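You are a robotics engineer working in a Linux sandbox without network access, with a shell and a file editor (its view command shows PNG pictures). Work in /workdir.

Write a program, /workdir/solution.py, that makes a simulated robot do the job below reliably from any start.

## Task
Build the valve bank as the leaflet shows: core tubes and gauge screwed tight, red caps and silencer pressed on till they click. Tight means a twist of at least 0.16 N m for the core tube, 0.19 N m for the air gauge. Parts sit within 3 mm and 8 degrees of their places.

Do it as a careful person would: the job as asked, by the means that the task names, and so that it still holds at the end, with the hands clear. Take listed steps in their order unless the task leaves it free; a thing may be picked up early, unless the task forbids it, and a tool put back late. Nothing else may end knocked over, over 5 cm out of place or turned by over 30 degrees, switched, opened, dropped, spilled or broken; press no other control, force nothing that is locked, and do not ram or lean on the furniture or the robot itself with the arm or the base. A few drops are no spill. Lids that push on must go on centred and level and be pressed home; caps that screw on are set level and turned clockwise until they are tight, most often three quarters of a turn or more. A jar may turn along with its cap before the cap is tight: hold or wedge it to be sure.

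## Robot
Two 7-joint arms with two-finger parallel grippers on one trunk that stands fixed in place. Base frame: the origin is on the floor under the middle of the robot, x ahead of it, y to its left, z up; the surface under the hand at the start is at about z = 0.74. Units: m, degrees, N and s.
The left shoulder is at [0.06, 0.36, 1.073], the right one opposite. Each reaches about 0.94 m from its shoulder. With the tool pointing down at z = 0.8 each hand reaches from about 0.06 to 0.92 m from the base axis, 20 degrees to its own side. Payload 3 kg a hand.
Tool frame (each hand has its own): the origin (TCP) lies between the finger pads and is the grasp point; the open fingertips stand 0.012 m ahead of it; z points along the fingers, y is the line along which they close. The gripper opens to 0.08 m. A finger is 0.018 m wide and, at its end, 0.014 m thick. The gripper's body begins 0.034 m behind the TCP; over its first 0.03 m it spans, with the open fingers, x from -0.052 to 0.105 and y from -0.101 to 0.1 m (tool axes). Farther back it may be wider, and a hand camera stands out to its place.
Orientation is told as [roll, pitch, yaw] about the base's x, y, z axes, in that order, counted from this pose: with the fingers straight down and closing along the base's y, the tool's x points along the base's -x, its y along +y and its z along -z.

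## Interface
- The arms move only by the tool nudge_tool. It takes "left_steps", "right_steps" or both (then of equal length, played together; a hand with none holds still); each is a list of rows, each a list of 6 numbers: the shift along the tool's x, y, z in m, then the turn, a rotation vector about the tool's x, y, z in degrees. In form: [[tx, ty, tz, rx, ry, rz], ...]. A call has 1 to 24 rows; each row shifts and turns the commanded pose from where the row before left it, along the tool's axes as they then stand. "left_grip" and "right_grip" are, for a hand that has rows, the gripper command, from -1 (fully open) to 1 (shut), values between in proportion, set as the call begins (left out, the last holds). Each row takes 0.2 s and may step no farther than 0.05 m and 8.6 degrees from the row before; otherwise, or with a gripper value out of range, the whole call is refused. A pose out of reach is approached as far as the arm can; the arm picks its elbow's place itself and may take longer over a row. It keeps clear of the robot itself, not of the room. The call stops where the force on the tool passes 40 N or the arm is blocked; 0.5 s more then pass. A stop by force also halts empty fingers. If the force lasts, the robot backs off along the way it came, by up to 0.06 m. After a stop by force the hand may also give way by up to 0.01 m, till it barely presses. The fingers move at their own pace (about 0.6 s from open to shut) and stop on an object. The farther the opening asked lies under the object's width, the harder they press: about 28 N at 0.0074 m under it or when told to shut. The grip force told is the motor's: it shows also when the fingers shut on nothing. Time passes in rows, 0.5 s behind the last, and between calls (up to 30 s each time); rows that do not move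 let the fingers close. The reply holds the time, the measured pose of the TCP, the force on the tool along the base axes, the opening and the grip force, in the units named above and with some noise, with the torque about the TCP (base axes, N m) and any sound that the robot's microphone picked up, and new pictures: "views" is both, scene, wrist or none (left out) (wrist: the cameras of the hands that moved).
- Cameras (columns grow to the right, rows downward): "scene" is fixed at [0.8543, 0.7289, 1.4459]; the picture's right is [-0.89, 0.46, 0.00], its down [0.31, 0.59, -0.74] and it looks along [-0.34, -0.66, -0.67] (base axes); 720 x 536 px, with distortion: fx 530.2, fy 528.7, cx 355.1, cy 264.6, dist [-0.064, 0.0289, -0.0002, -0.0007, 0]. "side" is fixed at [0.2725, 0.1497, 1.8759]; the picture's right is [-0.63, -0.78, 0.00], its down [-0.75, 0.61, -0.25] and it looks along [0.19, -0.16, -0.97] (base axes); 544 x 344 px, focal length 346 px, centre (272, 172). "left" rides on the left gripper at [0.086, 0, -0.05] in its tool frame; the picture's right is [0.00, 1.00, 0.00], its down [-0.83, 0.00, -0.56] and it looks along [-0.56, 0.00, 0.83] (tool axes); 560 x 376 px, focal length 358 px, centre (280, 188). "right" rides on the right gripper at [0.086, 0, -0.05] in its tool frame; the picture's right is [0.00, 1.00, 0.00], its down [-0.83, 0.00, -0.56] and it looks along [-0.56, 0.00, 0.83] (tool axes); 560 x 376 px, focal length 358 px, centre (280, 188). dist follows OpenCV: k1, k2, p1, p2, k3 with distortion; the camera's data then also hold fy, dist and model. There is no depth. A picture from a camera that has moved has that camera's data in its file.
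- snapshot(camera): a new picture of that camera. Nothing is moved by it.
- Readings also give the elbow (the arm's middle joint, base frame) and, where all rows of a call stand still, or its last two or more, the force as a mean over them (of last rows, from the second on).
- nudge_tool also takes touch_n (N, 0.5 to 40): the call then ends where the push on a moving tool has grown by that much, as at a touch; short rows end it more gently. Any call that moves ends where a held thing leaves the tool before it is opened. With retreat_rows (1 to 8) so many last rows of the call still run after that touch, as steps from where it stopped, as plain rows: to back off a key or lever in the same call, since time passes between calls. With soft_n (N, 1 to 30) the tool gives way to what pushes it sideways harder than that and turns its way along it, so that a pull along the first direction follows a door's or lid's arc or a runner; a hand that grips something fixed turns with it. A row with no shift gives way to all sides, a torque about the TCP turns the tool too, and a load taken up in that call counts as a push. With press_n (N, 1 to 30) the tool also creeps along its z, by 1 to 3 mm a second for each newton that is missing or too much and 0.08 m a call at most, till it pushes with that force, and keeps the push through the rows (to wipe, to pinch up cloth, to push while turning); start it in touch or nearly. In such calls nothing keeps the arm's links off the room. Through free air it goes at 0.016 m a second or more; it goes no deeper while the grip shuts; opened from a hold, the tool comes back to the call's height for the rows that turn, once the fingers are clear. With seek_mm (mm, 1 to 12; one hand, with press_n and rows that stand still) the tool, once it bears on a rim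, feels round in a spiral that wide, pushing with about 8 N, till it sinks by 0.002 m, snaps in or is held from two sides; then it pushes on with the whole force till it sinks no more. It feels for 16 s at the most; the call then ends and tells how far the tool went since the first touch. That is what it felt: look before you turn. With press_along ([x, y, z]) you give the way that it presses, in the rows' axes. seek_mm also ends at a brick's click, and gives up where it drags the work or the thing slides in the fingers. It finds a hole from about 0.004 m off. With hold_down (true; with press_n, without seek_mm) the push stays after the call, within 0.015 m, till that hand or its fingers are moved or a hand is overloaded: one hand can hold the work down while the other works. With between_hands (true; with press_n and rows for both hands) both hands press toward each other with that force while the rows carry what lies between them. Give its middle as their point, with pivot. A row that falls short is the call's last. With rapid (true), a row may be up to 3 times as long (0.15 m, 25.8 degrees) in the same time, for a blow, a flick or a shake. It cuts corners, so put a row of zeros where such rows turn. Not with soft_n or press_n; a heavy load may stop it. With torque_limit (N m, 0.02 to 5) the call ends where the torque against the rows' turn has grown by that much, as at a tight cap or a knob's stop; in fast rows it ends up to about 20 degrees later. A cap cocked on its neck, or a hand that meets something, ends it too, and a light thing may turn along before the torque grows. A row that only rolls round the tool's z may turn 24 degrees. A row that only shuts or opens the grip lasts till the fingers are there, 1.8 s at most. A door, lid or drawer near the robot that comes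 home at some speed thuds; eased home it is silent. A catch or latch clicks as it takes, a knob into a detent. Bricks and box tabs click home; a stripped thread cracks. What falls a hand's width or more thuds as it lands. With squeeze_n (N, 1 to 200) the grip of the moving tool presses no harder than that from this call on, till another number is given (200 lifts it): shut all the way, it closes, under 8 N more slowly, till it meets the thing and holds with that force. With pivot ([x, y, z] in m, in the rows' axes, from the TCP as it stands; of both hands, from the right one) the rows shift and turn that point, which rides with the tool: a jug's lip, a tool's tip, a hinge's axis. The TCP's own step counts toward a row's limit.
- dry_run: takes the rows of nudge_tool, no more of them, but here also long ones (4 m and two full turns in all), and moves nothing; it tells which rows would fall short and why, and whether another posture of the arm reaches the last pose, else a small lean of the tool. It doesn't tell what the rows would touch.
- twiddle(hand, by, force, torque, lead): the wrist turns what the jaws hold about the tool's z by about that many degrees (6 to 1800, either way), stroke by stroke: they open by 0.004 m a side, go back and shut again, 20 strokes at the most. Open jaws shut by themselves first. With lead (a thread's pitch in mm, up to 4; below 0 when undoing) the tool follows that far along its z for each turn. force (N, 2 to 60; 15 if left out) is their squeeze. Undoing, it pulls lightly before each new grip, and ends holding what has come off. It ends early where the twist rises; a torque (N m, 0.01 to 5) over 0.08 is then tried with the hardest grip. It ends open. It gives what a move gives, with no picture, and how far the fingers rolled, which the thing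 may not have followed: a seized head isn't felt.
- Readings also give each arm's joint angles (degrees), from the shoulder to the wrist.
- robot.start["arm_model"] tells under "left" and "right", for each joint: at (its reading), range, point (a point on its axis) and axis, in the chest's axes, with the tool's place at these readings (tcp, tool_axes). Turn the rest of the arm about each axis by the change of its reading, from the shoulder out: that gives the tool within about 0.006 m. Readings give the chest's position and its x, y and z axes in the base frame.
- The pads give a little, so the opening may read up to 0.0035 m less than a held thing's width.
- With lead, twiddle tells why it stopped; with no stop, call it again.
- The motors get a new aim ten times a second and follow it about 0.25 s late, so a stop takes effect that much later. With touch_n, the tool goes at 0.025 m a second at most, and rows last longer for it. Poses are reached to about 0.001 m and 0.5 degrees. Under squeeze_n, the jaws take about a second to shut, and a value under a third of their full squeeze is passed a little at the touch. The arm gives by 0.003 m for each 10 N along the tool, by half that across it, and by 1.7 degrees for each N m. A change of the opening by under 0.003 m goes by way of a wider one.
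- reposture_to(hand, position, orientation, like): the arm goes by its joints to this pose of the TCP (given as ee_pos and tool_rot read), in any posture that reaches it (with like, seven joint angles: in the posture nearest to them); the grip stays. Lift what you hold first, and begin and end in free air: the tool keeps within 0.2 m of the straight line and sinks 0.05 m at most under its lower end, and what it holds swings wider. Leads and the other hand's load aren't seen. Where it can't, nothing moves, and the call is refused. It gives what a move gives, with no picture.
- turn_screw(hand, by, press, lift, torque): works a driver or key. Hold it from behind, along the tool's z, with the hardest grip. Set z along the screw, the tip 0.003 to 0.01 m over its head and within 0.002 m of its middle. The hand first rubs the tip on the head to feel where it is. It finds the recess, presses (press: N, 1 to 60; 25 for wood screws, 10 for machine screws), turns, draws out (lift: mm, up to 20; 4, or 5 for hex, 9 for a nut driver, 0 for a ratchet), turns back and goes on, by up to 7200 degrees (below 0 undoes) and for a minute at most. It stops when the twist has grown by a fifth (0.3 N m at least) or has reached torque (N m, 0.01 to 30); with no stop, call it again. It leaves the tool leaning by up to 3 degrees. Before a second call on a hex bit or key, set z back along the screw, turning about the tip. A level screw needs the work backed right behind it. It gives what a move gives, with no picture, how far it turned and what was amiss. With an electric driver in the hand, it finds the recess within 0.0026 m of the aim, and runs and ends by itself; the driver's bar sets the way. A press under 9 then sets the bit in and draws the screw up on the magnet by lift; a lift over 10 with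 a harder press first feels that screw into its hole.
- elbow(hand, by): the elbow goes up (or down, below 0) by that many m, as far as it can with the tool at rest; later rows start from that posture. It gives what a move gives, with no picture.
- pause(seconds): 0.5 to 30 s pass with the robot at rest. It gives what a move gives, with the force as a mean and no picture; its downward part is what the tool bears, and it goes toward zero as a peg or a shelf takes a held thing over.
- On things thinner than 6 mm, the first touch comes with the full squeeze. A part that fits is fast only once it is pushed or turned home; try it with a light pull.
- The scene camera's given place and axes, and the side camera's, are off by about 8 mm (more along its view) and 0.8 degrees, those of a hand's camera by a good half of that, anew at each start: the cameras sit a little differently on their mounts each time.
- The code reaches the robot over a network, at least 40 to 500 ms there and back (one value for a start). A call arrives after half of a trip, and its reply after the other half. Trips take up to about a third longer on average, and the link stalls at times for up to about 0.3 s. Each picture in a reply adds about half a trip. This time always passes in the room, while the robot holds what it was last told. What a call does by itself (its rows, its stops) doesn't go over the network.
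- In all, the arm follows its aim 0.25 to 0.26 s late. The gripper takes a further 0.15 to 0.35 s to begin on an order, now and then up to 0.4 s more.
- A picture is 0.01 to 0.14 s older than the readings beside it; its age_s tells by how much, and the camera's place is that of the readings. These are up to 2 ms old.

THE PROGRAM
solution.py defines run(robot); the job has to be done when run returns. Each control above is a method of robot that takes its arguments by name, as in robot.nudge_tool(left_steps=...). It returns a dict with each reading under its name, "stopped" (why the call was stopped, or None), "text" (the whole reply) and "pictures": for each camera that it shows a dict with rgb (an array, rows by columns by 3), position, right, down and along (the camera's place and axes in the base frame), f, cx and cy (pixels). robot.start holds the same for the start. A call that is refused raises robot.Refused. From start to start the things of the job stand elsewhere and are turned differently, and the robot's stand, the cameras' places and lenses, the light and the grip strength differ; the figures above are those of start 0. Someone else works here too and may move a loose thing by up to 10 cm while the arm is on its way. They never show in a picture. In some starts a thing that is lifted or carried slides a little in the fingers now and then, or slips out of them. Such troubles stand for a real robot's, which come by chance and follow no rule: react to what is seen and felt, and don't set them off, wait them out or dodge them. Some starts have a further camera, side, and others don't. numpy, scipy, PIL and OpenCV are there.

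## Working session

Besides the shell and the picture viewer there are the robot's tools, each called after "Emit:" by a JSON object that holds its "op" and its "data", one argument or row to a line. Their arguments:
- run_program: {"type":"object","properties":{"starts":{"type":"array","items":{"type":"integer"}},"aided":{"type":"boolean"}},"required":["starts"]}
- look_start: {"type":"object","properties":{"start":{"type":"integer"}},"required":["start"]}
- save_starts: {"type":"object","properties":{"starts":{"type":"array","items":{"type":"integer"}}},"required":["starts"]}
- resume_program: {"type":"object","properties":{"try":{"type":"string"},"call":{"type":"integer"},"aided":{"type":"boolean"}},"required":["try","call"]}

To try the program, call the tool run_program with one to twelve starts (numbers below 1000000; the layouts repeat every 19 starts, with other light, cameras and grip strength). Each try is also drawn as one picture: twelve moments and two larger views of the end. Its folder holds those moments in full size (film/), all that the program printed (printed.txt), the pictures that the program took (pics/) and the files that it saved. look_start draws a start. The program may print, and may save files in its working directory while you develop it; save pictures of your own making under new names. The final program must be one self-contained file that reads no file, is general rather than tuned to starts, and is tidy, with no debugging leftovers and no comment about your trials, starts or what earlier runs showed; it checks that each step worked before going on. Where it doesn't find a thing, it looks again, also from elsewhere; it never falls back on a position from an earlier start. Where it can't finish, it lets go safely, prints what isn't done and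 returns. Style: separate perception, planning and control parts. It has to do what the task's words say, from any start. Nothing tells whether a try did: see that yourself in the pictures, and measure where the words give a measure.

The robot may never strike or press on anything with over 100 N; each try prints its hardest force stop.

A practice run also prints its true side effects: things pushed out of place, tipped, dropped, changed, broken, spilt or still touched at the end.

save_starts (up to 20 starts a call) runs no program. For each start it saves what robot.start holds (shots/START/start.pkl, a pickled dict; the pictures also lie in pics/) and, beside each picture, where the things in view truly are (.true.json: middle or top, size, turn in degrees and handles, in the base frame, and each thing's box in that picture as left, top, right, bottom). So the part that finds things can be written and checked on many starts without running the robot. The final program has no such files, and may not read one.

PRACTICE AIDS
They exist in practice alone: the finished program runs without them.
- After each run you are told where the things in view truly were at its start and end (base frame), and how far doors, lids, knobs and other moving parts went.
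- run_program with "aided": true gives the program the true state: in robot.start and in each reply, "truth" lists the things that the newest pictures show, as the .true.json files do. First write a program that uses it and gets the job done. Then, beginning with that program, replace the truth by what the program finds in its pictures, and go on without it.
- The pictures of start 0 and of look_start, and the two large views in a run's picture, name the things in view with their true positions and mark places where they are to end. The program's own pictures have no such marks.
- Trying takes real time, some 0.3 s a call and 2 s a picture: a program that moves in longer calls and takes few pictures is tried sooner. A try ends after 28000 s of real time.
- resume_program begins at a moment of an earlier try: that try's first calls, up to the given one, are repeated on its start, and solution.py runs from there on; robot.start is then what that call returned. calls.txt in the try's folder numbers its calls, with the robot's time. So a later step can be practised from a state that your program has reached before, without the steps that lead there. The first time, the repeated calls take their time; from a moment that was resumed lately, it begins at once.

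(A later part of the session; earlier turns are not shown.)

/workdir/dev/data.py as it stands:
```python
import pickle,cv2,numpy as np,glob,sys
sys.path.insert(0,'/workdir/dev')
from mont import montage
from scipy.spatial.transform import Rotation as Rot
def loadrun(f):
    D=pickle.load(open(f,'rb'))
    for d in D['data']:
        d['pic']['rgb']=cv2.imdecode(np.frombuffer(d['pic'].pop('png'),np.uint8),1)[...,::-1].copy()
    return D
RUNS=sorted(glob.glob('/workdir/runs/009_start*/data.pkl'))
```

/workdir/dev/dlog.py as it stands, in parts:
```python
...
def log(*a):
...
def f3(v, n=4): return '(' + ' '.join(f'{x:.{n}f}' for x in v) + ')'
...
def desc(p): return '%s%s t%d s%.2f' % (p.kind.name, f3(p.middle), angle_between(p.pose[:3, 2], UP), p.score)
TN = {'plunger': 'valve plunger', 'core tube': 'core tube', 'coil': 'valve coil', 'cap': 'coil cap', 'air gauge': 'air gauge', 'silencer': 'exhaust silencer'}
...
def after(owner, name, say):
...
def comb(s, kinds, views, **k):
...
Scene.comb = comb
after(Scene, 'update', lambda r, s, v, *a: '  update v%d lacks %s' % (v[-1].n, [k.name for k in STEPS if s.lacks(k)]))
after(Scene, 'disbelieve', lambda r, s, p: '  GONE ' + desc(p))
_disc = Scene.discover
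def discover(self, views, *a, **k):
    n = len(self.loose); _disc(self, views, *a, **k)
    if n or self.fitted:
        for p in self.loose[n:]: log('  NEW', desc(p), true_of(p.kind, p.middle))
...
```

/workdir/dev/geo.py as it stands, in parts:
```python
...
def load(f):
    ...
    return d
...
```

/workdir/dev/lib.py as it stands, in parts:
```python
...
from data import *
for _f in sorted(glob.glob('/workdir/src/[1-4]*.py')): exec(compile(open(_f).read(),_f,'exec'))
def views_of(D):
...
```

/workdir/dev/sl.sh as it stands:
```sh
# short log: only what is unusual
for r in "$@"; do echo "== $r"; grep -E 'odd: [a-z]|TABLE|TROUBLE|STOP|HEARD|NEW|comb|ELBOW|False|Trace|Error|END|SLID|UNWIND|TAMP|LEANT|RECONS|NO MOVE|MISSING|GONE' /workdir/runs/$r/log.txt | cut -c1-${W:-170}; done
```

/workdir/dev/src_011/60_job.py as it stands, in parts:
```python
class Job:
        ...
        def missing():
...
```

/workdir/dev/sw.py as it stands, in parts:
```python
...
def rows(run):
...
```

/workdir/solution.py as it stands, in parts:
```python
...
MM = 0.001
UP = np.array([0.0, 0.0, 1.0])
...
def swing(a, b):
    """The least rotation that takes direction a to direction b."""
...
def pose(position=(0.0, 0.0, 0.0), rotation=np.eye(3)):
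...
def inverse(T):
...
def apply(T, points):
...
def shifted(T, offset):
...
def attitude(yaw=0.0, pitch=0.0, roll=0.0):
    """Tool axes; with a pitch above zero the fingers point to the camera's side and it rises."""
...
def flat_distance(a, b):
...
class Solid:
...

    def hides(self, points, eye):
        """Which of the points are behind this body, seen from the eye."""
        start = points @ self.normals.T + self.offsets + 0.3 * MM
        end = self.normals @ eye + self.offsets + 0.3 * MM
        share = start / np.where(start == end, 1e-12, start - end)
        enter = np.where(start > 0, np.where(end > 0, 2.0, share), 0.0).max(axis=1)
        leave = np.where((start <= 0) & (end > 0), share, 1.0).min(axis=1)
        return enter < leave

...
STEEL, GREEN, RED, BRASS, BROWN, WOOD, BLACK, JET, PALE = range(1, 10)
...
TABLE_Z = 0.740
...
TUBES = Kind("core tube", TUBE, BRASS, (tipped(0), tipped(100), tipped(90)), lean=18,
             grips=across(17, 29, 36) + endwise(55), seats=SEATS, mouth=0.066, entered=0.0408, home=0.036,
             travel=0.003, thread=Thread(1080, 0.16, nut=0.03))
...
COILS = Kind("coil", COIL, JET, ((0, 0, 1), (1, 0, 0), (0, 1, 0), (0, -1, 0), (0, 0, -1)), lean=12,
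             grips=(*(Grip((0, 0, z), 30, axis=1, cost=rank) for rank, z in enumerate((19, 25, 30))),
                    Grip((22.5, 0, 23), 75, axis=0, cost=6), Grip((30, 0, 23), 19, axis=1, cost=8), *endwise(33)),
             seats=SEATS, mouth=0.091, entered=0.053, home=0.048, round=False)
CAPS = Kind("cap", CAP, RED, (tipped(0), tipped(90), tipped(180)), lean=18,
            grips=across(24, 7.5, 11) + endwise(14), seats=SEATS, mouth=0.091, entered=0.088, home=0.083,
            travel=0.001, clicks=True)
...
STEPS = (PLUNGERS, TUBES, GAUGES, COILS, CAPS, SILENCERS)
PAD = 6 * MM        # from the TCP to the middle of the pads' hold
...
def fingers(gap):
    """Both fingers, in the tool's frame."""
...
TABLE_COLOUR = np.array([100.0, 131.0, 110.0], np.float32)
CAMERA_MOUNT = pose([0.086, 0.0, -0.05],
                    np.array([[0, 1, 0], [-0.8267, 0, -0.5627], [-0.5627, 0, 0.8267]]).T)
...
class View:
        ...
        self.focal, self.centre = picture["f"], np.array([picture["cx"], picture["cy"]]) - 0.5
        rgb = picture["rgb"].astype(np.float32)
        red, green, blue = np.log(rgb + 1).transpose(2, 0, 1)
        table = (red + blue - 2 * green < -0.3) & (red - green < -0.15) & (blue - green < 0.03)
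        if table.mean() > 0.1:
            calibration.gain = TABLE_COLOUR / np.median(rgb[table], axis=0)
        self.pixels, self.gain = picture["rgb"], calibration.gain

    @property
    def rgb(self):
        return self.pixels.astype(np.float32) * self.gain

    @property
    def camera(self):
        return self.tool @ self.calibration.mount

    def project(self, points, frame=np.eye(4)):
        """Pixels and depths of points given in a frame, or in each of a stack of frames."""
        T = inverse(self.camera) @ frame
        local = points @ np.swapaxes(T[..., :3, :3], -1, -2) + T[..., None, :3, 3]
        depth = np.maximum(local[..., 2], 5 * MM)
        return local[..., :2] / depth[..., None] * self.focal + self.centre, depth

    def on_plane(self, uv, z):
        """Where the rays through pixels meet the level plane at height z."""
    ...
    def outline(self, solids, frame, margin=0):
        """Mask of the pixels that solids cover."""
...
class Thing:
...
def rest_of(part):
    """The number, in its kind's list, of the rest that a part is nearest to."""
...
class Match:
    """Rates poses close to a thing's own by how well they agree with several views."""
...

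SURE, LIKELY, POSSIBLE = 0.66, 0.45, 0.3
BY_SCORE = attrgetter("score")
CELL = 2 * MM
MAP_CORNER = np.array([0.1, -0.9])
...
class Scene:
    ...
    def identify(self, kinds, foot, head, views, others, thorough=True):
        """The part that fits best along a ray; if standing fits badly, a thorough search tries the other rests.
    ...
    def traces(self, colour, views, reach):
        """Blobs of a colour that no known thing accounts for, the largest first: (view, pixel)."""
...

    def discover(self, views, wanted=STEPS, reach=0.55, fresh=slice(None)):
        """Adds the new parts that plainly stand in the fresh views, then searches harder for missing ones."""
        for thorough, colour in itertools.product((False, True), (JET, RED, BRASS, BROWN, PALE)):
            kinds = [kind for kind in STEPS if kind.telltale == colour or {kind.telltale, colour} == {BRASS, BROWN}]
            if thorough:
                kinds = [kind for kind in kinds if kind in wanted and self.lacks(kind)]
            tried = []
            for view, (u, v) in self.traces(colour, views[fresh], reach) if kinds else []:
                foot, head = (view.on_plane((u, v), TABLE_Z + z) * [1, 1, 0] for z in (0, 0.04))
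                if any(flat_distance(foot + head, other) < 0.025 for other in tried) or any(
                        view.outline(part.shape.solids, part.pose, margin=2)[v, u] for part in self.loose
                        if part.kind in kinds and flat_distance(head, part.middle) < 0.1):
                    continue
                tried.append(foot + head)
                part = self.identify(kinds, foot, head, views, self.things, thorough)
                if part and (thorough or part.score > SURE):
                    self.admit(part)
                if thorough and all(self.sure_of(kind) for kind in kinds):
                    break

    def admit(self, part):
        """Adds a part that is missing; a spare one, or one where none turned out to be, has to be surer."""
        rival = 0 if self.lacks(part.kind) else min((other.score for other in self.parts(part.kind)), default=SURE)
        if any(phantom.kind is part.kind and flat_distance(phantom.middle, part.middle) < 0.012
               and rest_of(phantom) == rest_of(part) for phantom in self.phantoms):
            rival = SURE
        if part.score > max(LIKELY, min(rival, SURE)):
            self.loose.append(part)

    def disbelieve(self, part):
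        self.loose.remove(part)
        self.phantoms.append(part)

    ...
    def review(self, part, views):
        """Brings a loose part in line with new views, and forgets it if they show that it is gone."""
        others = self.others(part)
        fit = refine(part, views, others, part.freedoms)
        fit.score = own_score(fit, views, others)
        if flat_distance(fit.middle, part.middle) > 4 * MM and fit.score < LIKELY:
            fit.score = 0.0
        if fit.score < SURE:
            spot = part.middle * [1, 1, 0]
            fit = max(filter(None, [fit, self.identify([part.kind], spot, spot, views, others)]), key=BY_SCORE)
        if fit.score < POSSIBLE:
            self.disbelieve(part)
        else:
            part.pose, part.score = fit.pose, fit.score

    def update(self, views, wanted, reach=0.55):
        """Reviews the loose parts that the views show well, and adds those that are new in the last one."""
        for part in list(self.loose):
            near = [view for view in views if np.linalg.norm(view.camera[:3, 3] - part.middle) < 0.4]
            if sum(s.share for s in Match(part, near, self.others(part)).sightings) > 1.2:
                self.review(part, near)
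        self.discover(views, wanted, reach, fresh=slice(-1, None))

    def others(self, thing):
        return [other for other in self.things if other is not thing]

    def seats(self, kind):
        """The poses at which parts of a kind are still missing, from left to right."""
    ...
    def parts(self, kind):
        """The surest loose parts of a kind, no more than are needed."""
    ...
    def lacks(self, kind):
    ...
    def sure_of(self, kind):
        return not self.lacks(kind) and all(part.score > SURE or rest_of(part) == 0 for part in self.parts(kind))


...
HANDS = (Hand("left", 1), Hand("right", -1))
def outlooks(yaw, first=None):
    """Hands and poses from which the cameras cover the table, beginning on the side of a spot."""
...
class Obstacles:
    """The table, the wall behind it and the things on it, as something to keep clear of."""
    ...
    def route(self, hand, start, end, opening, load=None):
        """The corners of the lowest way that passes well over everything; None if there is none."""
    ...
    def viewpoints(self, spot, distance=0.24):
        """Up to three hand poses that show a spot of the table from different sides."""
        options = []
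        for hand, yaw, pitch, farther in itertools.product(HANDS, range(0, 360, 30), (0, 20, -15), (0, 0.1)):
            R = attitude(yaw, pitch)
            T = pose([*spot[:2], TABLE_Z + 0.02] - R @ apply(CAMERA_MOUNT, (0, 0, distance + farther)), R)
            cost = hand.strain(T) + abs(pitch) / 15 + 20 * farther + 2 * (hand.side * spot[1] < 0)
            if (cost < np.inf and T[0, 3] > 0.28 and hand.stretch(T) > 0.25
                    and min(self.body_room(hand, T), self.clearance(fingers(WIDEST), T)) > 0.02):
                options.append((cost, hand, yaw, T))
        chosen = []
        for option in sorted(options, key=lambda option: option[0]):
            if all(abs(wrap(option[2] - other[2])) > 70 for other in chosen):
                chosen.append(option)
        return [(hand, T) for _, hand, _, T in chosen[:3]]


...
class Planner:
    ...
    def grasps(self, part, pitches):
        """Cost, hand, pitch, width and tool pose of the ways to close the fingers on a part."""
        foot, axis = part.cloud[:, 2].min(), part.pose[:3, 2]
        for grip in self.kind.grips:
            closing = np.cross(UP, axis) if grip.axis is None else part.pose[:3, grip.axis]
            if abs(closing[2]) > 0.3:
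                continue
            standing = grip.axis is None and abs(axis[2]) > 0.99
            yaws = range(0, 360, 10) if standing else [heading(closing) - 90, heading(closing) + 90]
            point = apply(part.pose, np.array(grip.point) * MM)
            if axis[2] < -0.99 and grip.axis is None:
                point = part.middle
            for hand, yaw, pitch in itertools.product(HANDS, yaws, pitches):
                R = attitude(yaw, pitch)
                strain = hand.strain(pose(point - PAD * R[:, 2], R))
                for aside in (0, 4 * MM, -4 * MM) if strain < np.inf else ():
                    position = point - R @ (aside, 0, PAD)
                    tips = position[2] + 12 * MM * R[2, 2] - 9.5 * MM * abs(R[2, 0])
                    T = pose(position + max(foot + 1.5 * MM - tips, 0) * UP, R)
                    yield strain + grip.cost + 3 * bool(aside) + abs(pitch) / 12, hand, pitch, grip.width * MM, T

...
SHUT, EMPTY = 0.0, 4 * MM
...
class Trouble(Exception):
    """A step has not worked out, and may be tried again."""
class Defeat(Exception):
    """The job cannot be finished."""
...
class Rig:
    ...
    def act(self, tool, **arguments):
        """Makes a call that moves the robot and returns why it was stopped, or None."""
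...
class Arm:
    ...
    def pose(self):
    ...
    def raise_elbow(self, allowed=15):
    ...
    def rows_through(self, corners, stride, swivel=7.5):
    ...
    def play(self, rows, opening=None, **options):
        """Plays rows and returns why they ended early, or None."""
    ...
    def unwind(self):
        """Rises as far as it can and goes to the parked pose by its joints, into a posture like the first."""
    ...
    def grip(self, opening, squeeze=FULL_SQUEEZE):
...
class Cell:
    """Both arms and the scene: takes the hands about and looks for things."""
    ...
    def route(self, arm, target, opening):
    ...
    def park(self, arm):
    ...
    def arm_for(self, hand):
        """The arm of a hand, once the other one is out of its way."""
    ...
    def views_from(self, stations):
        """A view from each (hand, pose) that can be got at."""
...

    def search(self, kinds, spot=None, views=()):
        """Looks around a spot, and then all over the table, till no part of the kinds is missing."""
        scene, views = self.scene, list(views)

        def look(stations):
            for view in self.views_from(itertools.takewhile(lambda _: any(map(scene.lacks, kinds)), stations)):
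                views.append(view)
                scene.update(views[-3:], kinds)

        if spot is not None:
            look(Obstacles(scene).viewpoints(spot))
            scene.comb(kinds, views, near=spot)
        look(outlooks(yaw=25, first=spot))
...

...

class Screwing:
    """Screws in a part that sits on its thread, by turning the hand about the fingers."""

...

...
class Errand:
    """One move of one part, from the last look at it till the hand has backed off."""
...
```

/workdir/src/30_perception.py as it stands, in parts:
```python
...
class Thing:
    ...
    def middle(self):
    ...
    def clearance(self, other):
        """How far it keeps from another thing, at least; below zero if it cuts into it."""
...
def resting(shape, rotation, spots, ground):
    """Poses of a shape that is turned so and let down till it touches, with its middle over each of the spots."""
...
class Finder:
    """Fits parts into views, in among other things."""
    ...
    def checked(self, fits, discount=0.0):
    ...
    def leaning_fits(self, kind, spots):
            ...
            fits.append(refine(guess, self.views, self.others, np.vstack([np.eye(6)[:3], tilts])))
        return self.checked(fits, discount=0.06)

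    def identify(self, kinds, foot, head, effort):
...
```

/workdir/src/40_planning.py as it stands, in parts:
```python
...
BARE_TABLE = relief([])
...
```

```bash
cd /workdir; cat > dev/sub.py <<'E'
def sub(f,a,b,n=1):
    s=open(f).read(); assert s.count(a)>=1,(f,a[:60]); assert n!=1 or s.count(a)==1,(f,a[:60],s.count(a)); open(f,'w').write(s.replace(a,b))
def between(f,a,b,new):
    s=open(f).read(); assert s.count(a)==1,(a,s.count(a)); i=s.index(a); j=s.index(b,i+1); open(f,'w').write(s[:i]+new+s[j:])
G,S,P,L,C,J=('/workdir/src/'+n+'.py' for n in ('10_geometry','20_shapes','30_perception','40_planning','50_control','60_job'))
E
python - <<'E'
exec(open('/workdir/dev/sub.py').read())
between(P,'    def discover(self, views','    def disbelieve','''    def discover(self, views, wanted=STEPS, reach=0.55, fresh=slice(None)):
        """Adds the new parts that plainly stand in the fresh views, then searches harder for missing ones."""
        for thorough, colour in itertools.product((False, True), (JET, RED, BRASS, BROWN, PALE)):
            kinds = [kind for kind in STEPS if kind.telltale == colour or {kind.telltale, colour} == {BRASS, BROWN}]
            if thorough:
                kinds = [kind for kind in kinds if kind in wanted and self.lacks(kind)]
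            tried = []
            for view, (u, v) in self.traces(colour, views[fresh], reach) if kinds else []:
                foot, head = (view.on_plane((u, v), TABLE_Z + z) * [1, 1, 0] for z in (0, 0.04))
                if any(flat_distance(foot + head, other) < 0.025 for other in tried) or any(
                        view.outline(part.shape.solids, part.pose, margin=2)[v, u] for part in self.loose
                        if part.kind in kinds and flat_distance(head, part.middle) < 0.1):
                    continue
                effort = STANDING if not thorough else LEANING if len(tried) < 4 else LYING
                tried.append(foot + head)
                part = Finder(views, self.things).identify(kinds, foot, head, effort)
                if part and (thorough or part.score > SURE):
                    self.admit(part)
                if thorough and all(self.sure_of(kind) for kind in kinds):
                    break

    def admit(self, part):
        """Adds a part that is missing; a spare one, or one where none turned out to be twice, has to be surer."""
        rival = 0 if self.lacks(part.kind) else min((other.score for other in self.parts(part.kind)), default=SURE)
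        if sum(phantom.kind is part.kind and flat_distance(phantom.middle, part.middle) < 0.012
               and rest_of(phantom) == rest_of(part) for phantom in self.phantoms) > 1:
            rival = SURE
        if part.score > max(LIKELY, min(rival, SURE)):
            self.loose.append(part)

''')
between(P,'        if fit.score < SURE:\n            spot','    def others(self','''        if fit.score < SURE:
            spot = part.middle * [1, 1, 0]
            other = Finder(views, others).identify([part.kind], spot, spot, LEANING)
            fit = other if other and other.score > fit.score + 0.08 / len(views) ** 2 else fit
        if fit.score < POSSIBLE:
            self.disbelieve(part)
        else:
            part.pose, part.score = fit.pose, fit.score

    def review_all(self, views):
        """Reviews the loose parts that the views show well."""
        for part in list(self.loose):
            near = [view for view in views if np.linalg.norm(view.camera[:3, 3] - part.middle) < 0.4]
            if sum(s.share for s in Match(part, near, self.others(part)).sightings) > 1.2:
                self.review(part, near)

''')
sub(P,'''all(part.score > SURE or rest_of(part) == 0 for part in self.parts(kind))''','''not any(part.doubtful for part in self.parts(kind))''')
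sub(P,'''    def hides(self, points, eye):
        back = inverse(self.pose)''','''    @property
    def doubtful(self):
        """Whether it is a part that does not stand and does not fit the views very well."""
        return self.score < SURE and self.pose[2, 2] < 0.99

    def hides(self, points, eye):
        back = inverse(self.pose)''')
sub(P,'''SURE, LIKELY, POSSIBLE = 0.66, 0.45, 0.3
STANDING, LYING, LEANING = range(3)
''','')
sub(P,'''CAMERA_MOUNT = pose(''','''SURE, LIKELY, POSSIBLE = 0.66, 0.45, 0.3        # scores of a fit
STANDING, LYING, LEANING = range(3)             # efforts of a search
CAMERA_MOUNT = pose(''')
between(J,'    def search(self, kinds','class Screwing','''    def inspect(self, spot, kinds):
        """Looks at a spot from several sides, brings the scene up to date there and returns the views."""
        views = list(self.views_from(Obstacles(self.scene).viewpoints(spot)))
        self.scene.review_all(views)
        self.scene.discover(views, kinds)
        return views

    def search(self, kinds, spot=None, views=()):
        """Looks around a spot, and then all over the table, till no part of the kinds is missing."""
        scene, views, inspected = self.scene, list(views), set(self.scene.loose)

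        def confirm():
            for part in [part for kind in kinds for part in scene.parts(kind) if part not in inspected]:
                inspected.add(part)
                if part.doubtful and part in scene.loose:
                    self.inspect(part.middle, kinds)

        def look(stations):
            confirm()
            for view in self.views_from(itertools.takewhile(lambda _: any(map(scene.lacks, kinds)), stations)):
                views.append(view)
                scene.review_all(views[-3:])
                scene.discover(views, kinds, fresh=slice(-1, None))
                confirm()

        if spot is not None:
            views += self.inspect(spot, kinds)
            confirm()
            scene.comb(kinds, views, near=spot)
        look(outlooks(yaw=25, first=spot))
        scene.comb(kinds, views)
        look(scouting(scene, spot))

    def reconsider(self, kind):
        """Resets the arms, looks again at the parts of a kind and searches for any that are in doubt."""
        for hand in HANDS:
            self.park(self.arm_for(hand))
            self.arms[hand].unwind()
        for part in self.scene.parts(kind):
            self.inspect(part.middle, [kind])
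            if part in self.scene.loose and part.doubtful:
                self.scene.disbelieve(part)
        self.search([kind])


''')
sub(L,'''                R = attitude(yaw, pitch)
                strain = hand.strain(pose(point - PAD * R[:, 2], R))
''','''                R = attitude(yaw, pitch)
                if not self.kind.round:
                    R = swing(R[:, 1], closing * np.sign(closing @ R[:, 1])) @ R
                strain = hand.strain(pose(point - PAD * R[:, 2], R))
''')
sub(L,'''                    tips = position[2] + 12 * MM * R[2, 2] - 9.5 * MM * abs(R[2, 0])
''','''                    tips = position[2] + (fingers(grip.width * MM).corners @ R[2]).min()
''')
sub(L,'if abs(closing[2]) > 0.3:','if abs(closing[2]) > 0.4:')
sub('/workdir/dev/dlog.py',"after(Scene, 'update', lambda r, s, v, *a: '  update v%d lacks %s' % (v[-1].n, [k.name for k in STEPS if s.lacks(k)]))",
"after(Cell, 'inspect', lambda r, s, spot, kinds: '  inspect %s v%s lacks %s: %s' % (f3(spot[:2], 3), [v.n for v in r], [k.name for k in STEPS if s.scene.lacks(k)], '; '.join(desc(p) for p in s.scene.loose if p.pose[2, 2] < 0.99)))")
E
cat > dev/drop.py <<'E'


# ---------------- development: drop every part once ----------------
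import random
DROPPED, RNG, LOST = set(), random.Random(), []
def truths(kind):
    robot, found = JOB[0].rig.robot, []
    for cam in ('scene', 'side'):
        try: found += [t for t in robot.snapshot(camera=cam).get('truth') or [] if t['name'] == TN[kind.name]]
        except Exception as e: pass
    sc = JOB[0].scene; out = {}
    for t in found:
        if all(np.linalg.norm(p.middle - t['centre']) > 0.008 for p in sc.loose + sc.fitted if p.kind is kind): out[tuple(t['centre'])] = t
    return ['m%s tilt %s yaw %s' % (f3(apply(inverse(sc.manifold.pose), t['centre']) * 1000, 0), t['tilt'], t['yaw']) for t in out.values()]
_carry = Errand.carry
def carry(s, result):
    key = (s.kind, len(s.scene.seats(s.kind)))
    if key not in DROPPED and s.kind is CURRENT[0] and RNG.random() < 0.9:
        DROPPED.add(key); arm = s.arm
        corners = s.cell.route(arm, shifted(result, 0.02 * UP) @ inverse(arm.load.pose), SHUT)
        if corners:
            arm.raise_elbow(); rows = arm.rows_through(corners, 0.025); k = min(RNG.randint(3, 11), max(len(rows) - 4, 1))
            arm.play(rows[:k]); arm.load = None; arm.play(rows[k:k + 4], opening=arm.gap + 0.005); arm.grip(SHUT); s.cell.rig.act('pause', seconds=2)
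            log('DROP', s.kind.name, 'row', k, 'of', len(rows), 'hand m' + f3(apply(inverse(s.scene.manifold.pose), arm.pose[:3, 3]) * 1000, 0), truths(s.kind))
            raise Trouble('dropped on purpose')
    return _carry(s, result)
Errand.carry = carry
CURRENT = [None]; _fit_all = fit_all; _scout = scouting; _recon = Cell.reconsider; TRIES = [0]
def scouting(scene, spot): return itertools.islice(_scout(scene, spot), 10)
def recon(s, kind):
    TRIES[0] += 1
    if TRIES[0] > 1: raise Defeat('harness')
    _recon(s, kind)
Cell.reconsider = recon
def fit_all(cell, kind):
    sc = cell.scene; CURRENT[0] = kind
    def pretend(seat):
        sc.fitted.append(Thing(kind.shape, seat, kind))
    for k, seat in LOST:
        for own in sc.seats(kind):
            if (k, kind) in ((TUBES, COILS), (TUBES, CAPS), (COILS, CAPS)) and flat_distance(own[:, 3], seat[:, 3]) < 0.01: pretend(own)
    for _ in range(3):
        TRIES[0] = 0; n = len(sc.seats(kind))
        try: return _fit_all(cell, kind)
        except Defeat as e:
            log('LOST', kind.name, e, [desc(p) for p in sc.parts(kind)], truths(kind))
            if 'harness' in str(e): break
    for seat in sc.seats(kind): LOST.append((kind, seat)); pretend(seat)
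E
cat > dev/mk.sh <<'E'
cd /workdir; cat src/*.py > solution.py; [ -n "$1" ] && cat dev/dlog.py >> solution.py; [ "$1" = drop ] && cat dev/drop.py >> solution.py; python -m py_compile solution.py; wc -l solution.py
E
sed -i 's/odd: \[a-z\]|TABLE/odd: [a-z]|DROP|LOST|TABLE/' dev/sl.sh; cat dev/p4.py; cat dev/t4.py; sh dev/mk.sh drop
```

```text
exec(open('/workdir/dev/rv.py').read().split("if __name__")[0])
src=open('/workdir/dev/p1.py').read(); exec(src[src.index('def ypr'):src.index('if __name__')])
import time
for run in sys.argv[1:]:
    d=next(d for d in records(run) if d['loose'] and len(d['loose'])>=18); print(run); simulate(scene_at(run,d))
exec(open('/workdir/dev/lib.py').read())
import time
NAME={'valve plunger':'plunger','core tube':'core tube','valve coil':'coil','coil cap':'cap','air gauge':'air gauge','exhaust silencer':'silencer'}
fails=[]
def DEBUG(colour,spot,part):
    if not part or part.score<=LIKELY: fails.append((colour,spot[:2].round(2).tolist(),part and round(float(part.score),2)))
def tilt(p): return round(angle_between(p.pose[:3,2],UP))
if __name__=='__main__':
  for k in map(int,sys.argv[1:]):
    f=RUNS[k]; D,V,cal,M=cached(f); W=[v for v in V if v.tag!='close']; t=time.time(); fails.clear()
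    sc=Scene(M,[v for v in W if v.tag=='survey']); t1=time.time()-t; sc.discover(W)
    sc.comb(STEPS,W,upright=True)
    print(f[-20:-9],round(t1,1),round(time.time()-t,1),'far',round(sc.far_edge,3),[(apply(inverse(M),b.pose[:3,3])[:2].round(3).tolist(),round(wrap(heading(b.pose[:,0]))),round(float(b.score),2)) for b in sc.leaflets+sc.blocks])
    truth=list(V[0].truth); out={}
    for p in sc.loose:
        m=[t for t in truth if NAME[t['name']]==p.kind.name and flat_distance(t['centre'],p.middle)<0.01]
        if m: truth.remove(m[0]); out.setdefault(p.kind.name,[]).append('%.2f/%.1f'%(p.score,flat_distance(m[0]['centre'],p.middle)*1000)+('t%d'%tilt(p) if tilt(p) else ''))
        else: out.setdefault(p.kind.name,[]).append('?%.2f@%s t%d'%(p.score,p.middle.round(3),tilt(p)))
    print('  ',out['plunger'],[x for k in out if k!='plunger' for x in out[k] if '?0' in x or 't' in x[3:] and x[0]!='?']); print('   missed',[(t['name'],t['centre']) for t in truth]); import resource; print('   MB',resource.getrusage(0).ru_maxrss//1024,len(sc.loose))
    pickle.dump([(p.kind.name,p.pose) for p in sc.loose],open(f.replace('data.pkl','found.pkl'),'wb'))
2139 solution.py
```

```bash
cd /workdir; (python dev/t4.py 0 1 2 3 4 | cut -c1-200 > /tmp/a.txt &  python dev/t4.py 5 6 7 8 | cut -c1-200 > /tmp/b.txt; wait); cat /tmp/a.txt /tmp/b.txt | grep -v far; timeout 300 python dev/p4.py 015_start131 | tail -8 | cut -c1-200
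```

```text
   ['0.69/0.9', '0.88/0.4', '0.61/0.8t1', '0.52/0.8'] ['?0.75@[0.663 0.29  0.762] t0']
   missed []
   MB 302 18
   ['0.71/1.0', '0.76/0.7', '0.78/0.5', '0.74/1.2'] ['?0.82@[0.679 0.151 0.762] t0']
   missed []
   MB 316 18
   ['0.72/0.7', '0.53/0.9', '0.63/1.1', '0.60/0.4'] ['?0.79@[0.726 0.186 0.762] t0']
   missed []
   MB 323 18
   ['0.79/0.5', '0.86/0.4', '0.78/1.1', '0.54/2.5t7'] ['?0.77@[0.724 0.216 0.762] t0']
   missed []
   MB 324 18
   ['0.74/0.6', '0.75/0.4', '0.56/0.6', '0.55/0.8'] ['?0.76@[0.687 0.492 0.762] t0', '?0.88@[ 0.453 -0.11   0.76 ] t90']
   missed []
   MB 324 18
   ['0.75/0.9', '0.66/0.5', '0.56/1.9t90', '0.63/1.4'] ['?0.72@[0.836 0.486 0.762] t0']
   missed []
   MB 300 18
   ['0.71/0.7', '0.67/0.9', '0.72/0.3', '0.65/0.3'] ['?0.93@[ 0.636 -0.43   0.759] t0', '?0.78@[0.679 0.076 0.762] t0']
   missed []
   MB 313 18
   ['0.69/0.4', '0.56/0.8', '0.58/0.8'] ['?0.63@[0.771 0.36  0.762] t0']
   missed [('valve plunger', [0.566, -0.286, 0.759])]
   MB 318 17
   ['0.68/0.7', '0.65/0.4', '0.58/0.2t1', '0.60/2.0'] ['0.52/1.8t180', '?0.75@[0.668 0.104 0.762] t0']
   missed []
   MB 321 18
015_start131
   core tube 0 left 0.892 0.398 0.775 y10 p-15 0.033 -> 0.410 0.002 0.775 y-90 p-15 0.033 False c5.0 t1.4 (3, np.float64(0.87)) (3, np.float64(0.85))Traceback (most recent call last):
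  File "/workdir/dev/p4.py", line 5, in <module>
    d=next(d for d in records(run) if d['loose'] and len(d['loose'])>=18); print(run); simulate(scene_at(run,d))
                                                                                       ~~~~~~~~^^^^^^^^^^^^^^^^^
  File "<string>", line 15, in simulate
  File "<string>", line 20, in settled
AttributeError: 'Scene' object has no attribute 'resting'
```

```bash
cd /workdir; sed -i 's/sc.resting(\([a-z.]*\)kind, */resting(\1kind.shape, /' dev/p1.py; grep -n "resting" dev/p1.py | cut -c1-250; mkdir -p /tmp/old/dev; sed 's#/workdir/src/#/tmp/src_015/#' dev/lib.py > /tmp/old/lib.py; sed 's#/workdir/dev/lib.py#/tmp/old/lib.py#' dev/t4.py > /tmp/old/t4.py; (python /tmp/old/t4.py 5 8 | cut -c1-200 > /tmp/a.txt &  python /tmp/old/t4.py 7 3 | cut -c1-200 > /tmp/b.txt; wait); cat /tmp/a.txt /tmp/b.txt | grep -v MB; cat dev/t5.py
```

```text
31:    return replace(part,pose=resting(part.kind.shape, swing(part.pose[:3,:3]@up,UP)@part.pose[:3,:3],part.middle[None])[0])
009_start32 8.8 52.4 far 1.092 [([0.218, -0.068], 0, 0.9), ([-0.035, 0.321], 0, 1.07), ([-0.035, -0.319], 0, 1.09)]
   ['0.75/0.9', '0.66/0.5', '0.56/1.9t90', '0.63/1.4'] ['?0.72@[0.836 0.486 0.762] t0']
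   missed []
009_start37 2.5 26.0 far 1.042 [([0.242, 0.056], 5, 0.75), ([-0.008, -0.323], -1, 1.06), ([-0.035, 0.32], 0, 1.1)]
   ['0.68/0.7', '0.65/0.4', '0.55/0.2', '0.60/2.0'] ['0.52/1.8t180', '?0.75@[0.668 0.104 0.762] t0']
   missed []
009_start36 8.6 89.1 far 1.126 [([0.249, -0.051], 6, 0.86), ([-0.035, 0.32], 0, 1.01), ([-0.035, -0.32], 0, 1.02)]
   ['0.69/0.4', '0.56/0.8', '0.58/0.8'] ['?0.63@[0.771 0.36  0.762] t0']
   missed [('valve plunger', [0.566, -0.286, 0.759])]
009_start27 2.0 28.5 far 1.042 [([0.221, 0.005], 5, 0.74), ([-0.035, 0.32], -1, 1.06), ([-0.035, -0.32], 0, 1.08)]
   ['0.79/0.5', '0.86/0.4', '0.78/1.1', '0.61/0.3'] ['?0.77@[0.724 0.216 0.762] t0']
   missed []
exec(open('/workdir/dev/lib.py').read())
import time
_id=Scene.identify
def ident(self,kinds,foot,head,views,others,th=True):
    t=time.time(); r=_id(self,kinds,foot,head,views,others,th)
    print('  ',kinds[0].name,foot[:2].round(3),head[:2].round(3),r and (r.kind.name,r.middle.round(3).tolist(),round(angle_between(r.pose[:3,2],UP)),round(float(r.score),2)),round(time.time()-t,1),flush=True); return r
Scene.identify=ident
for k in map(int,sys.argv[1:]):
    D,V,cal,M=cached(RUNS[k]); W=[v for v in V if v.tag!='close']
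    sc=Scene(M,[v for v in W if v.tag=='survey']); print(RUNS[k],M[:2,3]); sc.discover(W)
```

```bash
cd /workdir; python - <<'E'
exec(open('/workdir/dev/sub.py').read())
sub(P,'''        return self.checked(fits, discount=0.06)
''','''        return self.checked((fit for fit in fits if fit.pose[2, 2] < 0.98
                             and any(fit.clearance(other) < 3 * MM for other in self.others)), discount=0.06)
''')
sub('/workdir/dev/p1.py','resting(part.kind.shape, swing(part.pose[:3,:3]@up,UP)@part.pose[:3,:3],part.middle[None])','resting(part.kind.shape, swing(part.pose[:3,:3]@up,UP)@part.pose[:3,:3],part.middle[None],BARE_TABLE)')
E
(python dev/t4.py 3 | cut -c1-200 > /tmp/a.txt &  timeout 300 python dev/p4.py 015_start131 | cut -c1-150 > /tmp/b.txt; wait); cat /tmp/a.txt; tail -12 /tmp/b.txt; sh dev/mk.sh drop
```

```text
009_start27 7.6 92.8 far 1.042 [([0.221, 0.005], 5, 0.74), ([-0.035, 0.32], -1, 1.06), ([-0.035, -0.32], 0, 1.08)]
   ['0.79/0.5', '0.86/0.4', '0.78/1.1', '0.60/0.4'] ['?0.77@[0.724 0.216 0.762] t0']
   missed []
   MB 305 18
015_start131
   core tube 0 left 0.892 0.398 0.775 y10 p-15 0.033 -> 0.410 0.002 0.775 y-90 p-15 0.033 False c5.0 t2.1 (3, np.float64(0.87)) (3, np.float64(0.85))
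   core tube 0 right 0.891 -0.344 0.775 y10 p-15 0.033 -> 0.410 -0.002 0.775 y90 p-15 0.033 False c4.8 t2.0 (3, np.float64(0.87)) (3, np.float64(0.85)
   coil 0 right 0.814 -0.026 0.766 y-172 p15 0.046 -> 0.410 -0.025 0.766 y90 p15 0.046 False c4.8 t1.2 (3, np.float64(0.87)) (3, np.float64(0.87))
   cap 0 right 0.843 -0.152 0.756 y30 p-15 0.04 -> 0.430 -0.002 0.756 y90 p-15 0.04 False c4.3 t1.2 (3, np.float64(0.9)) (3, np.float64(0.88))
  moves 22 time 23
2140 solution.py
```

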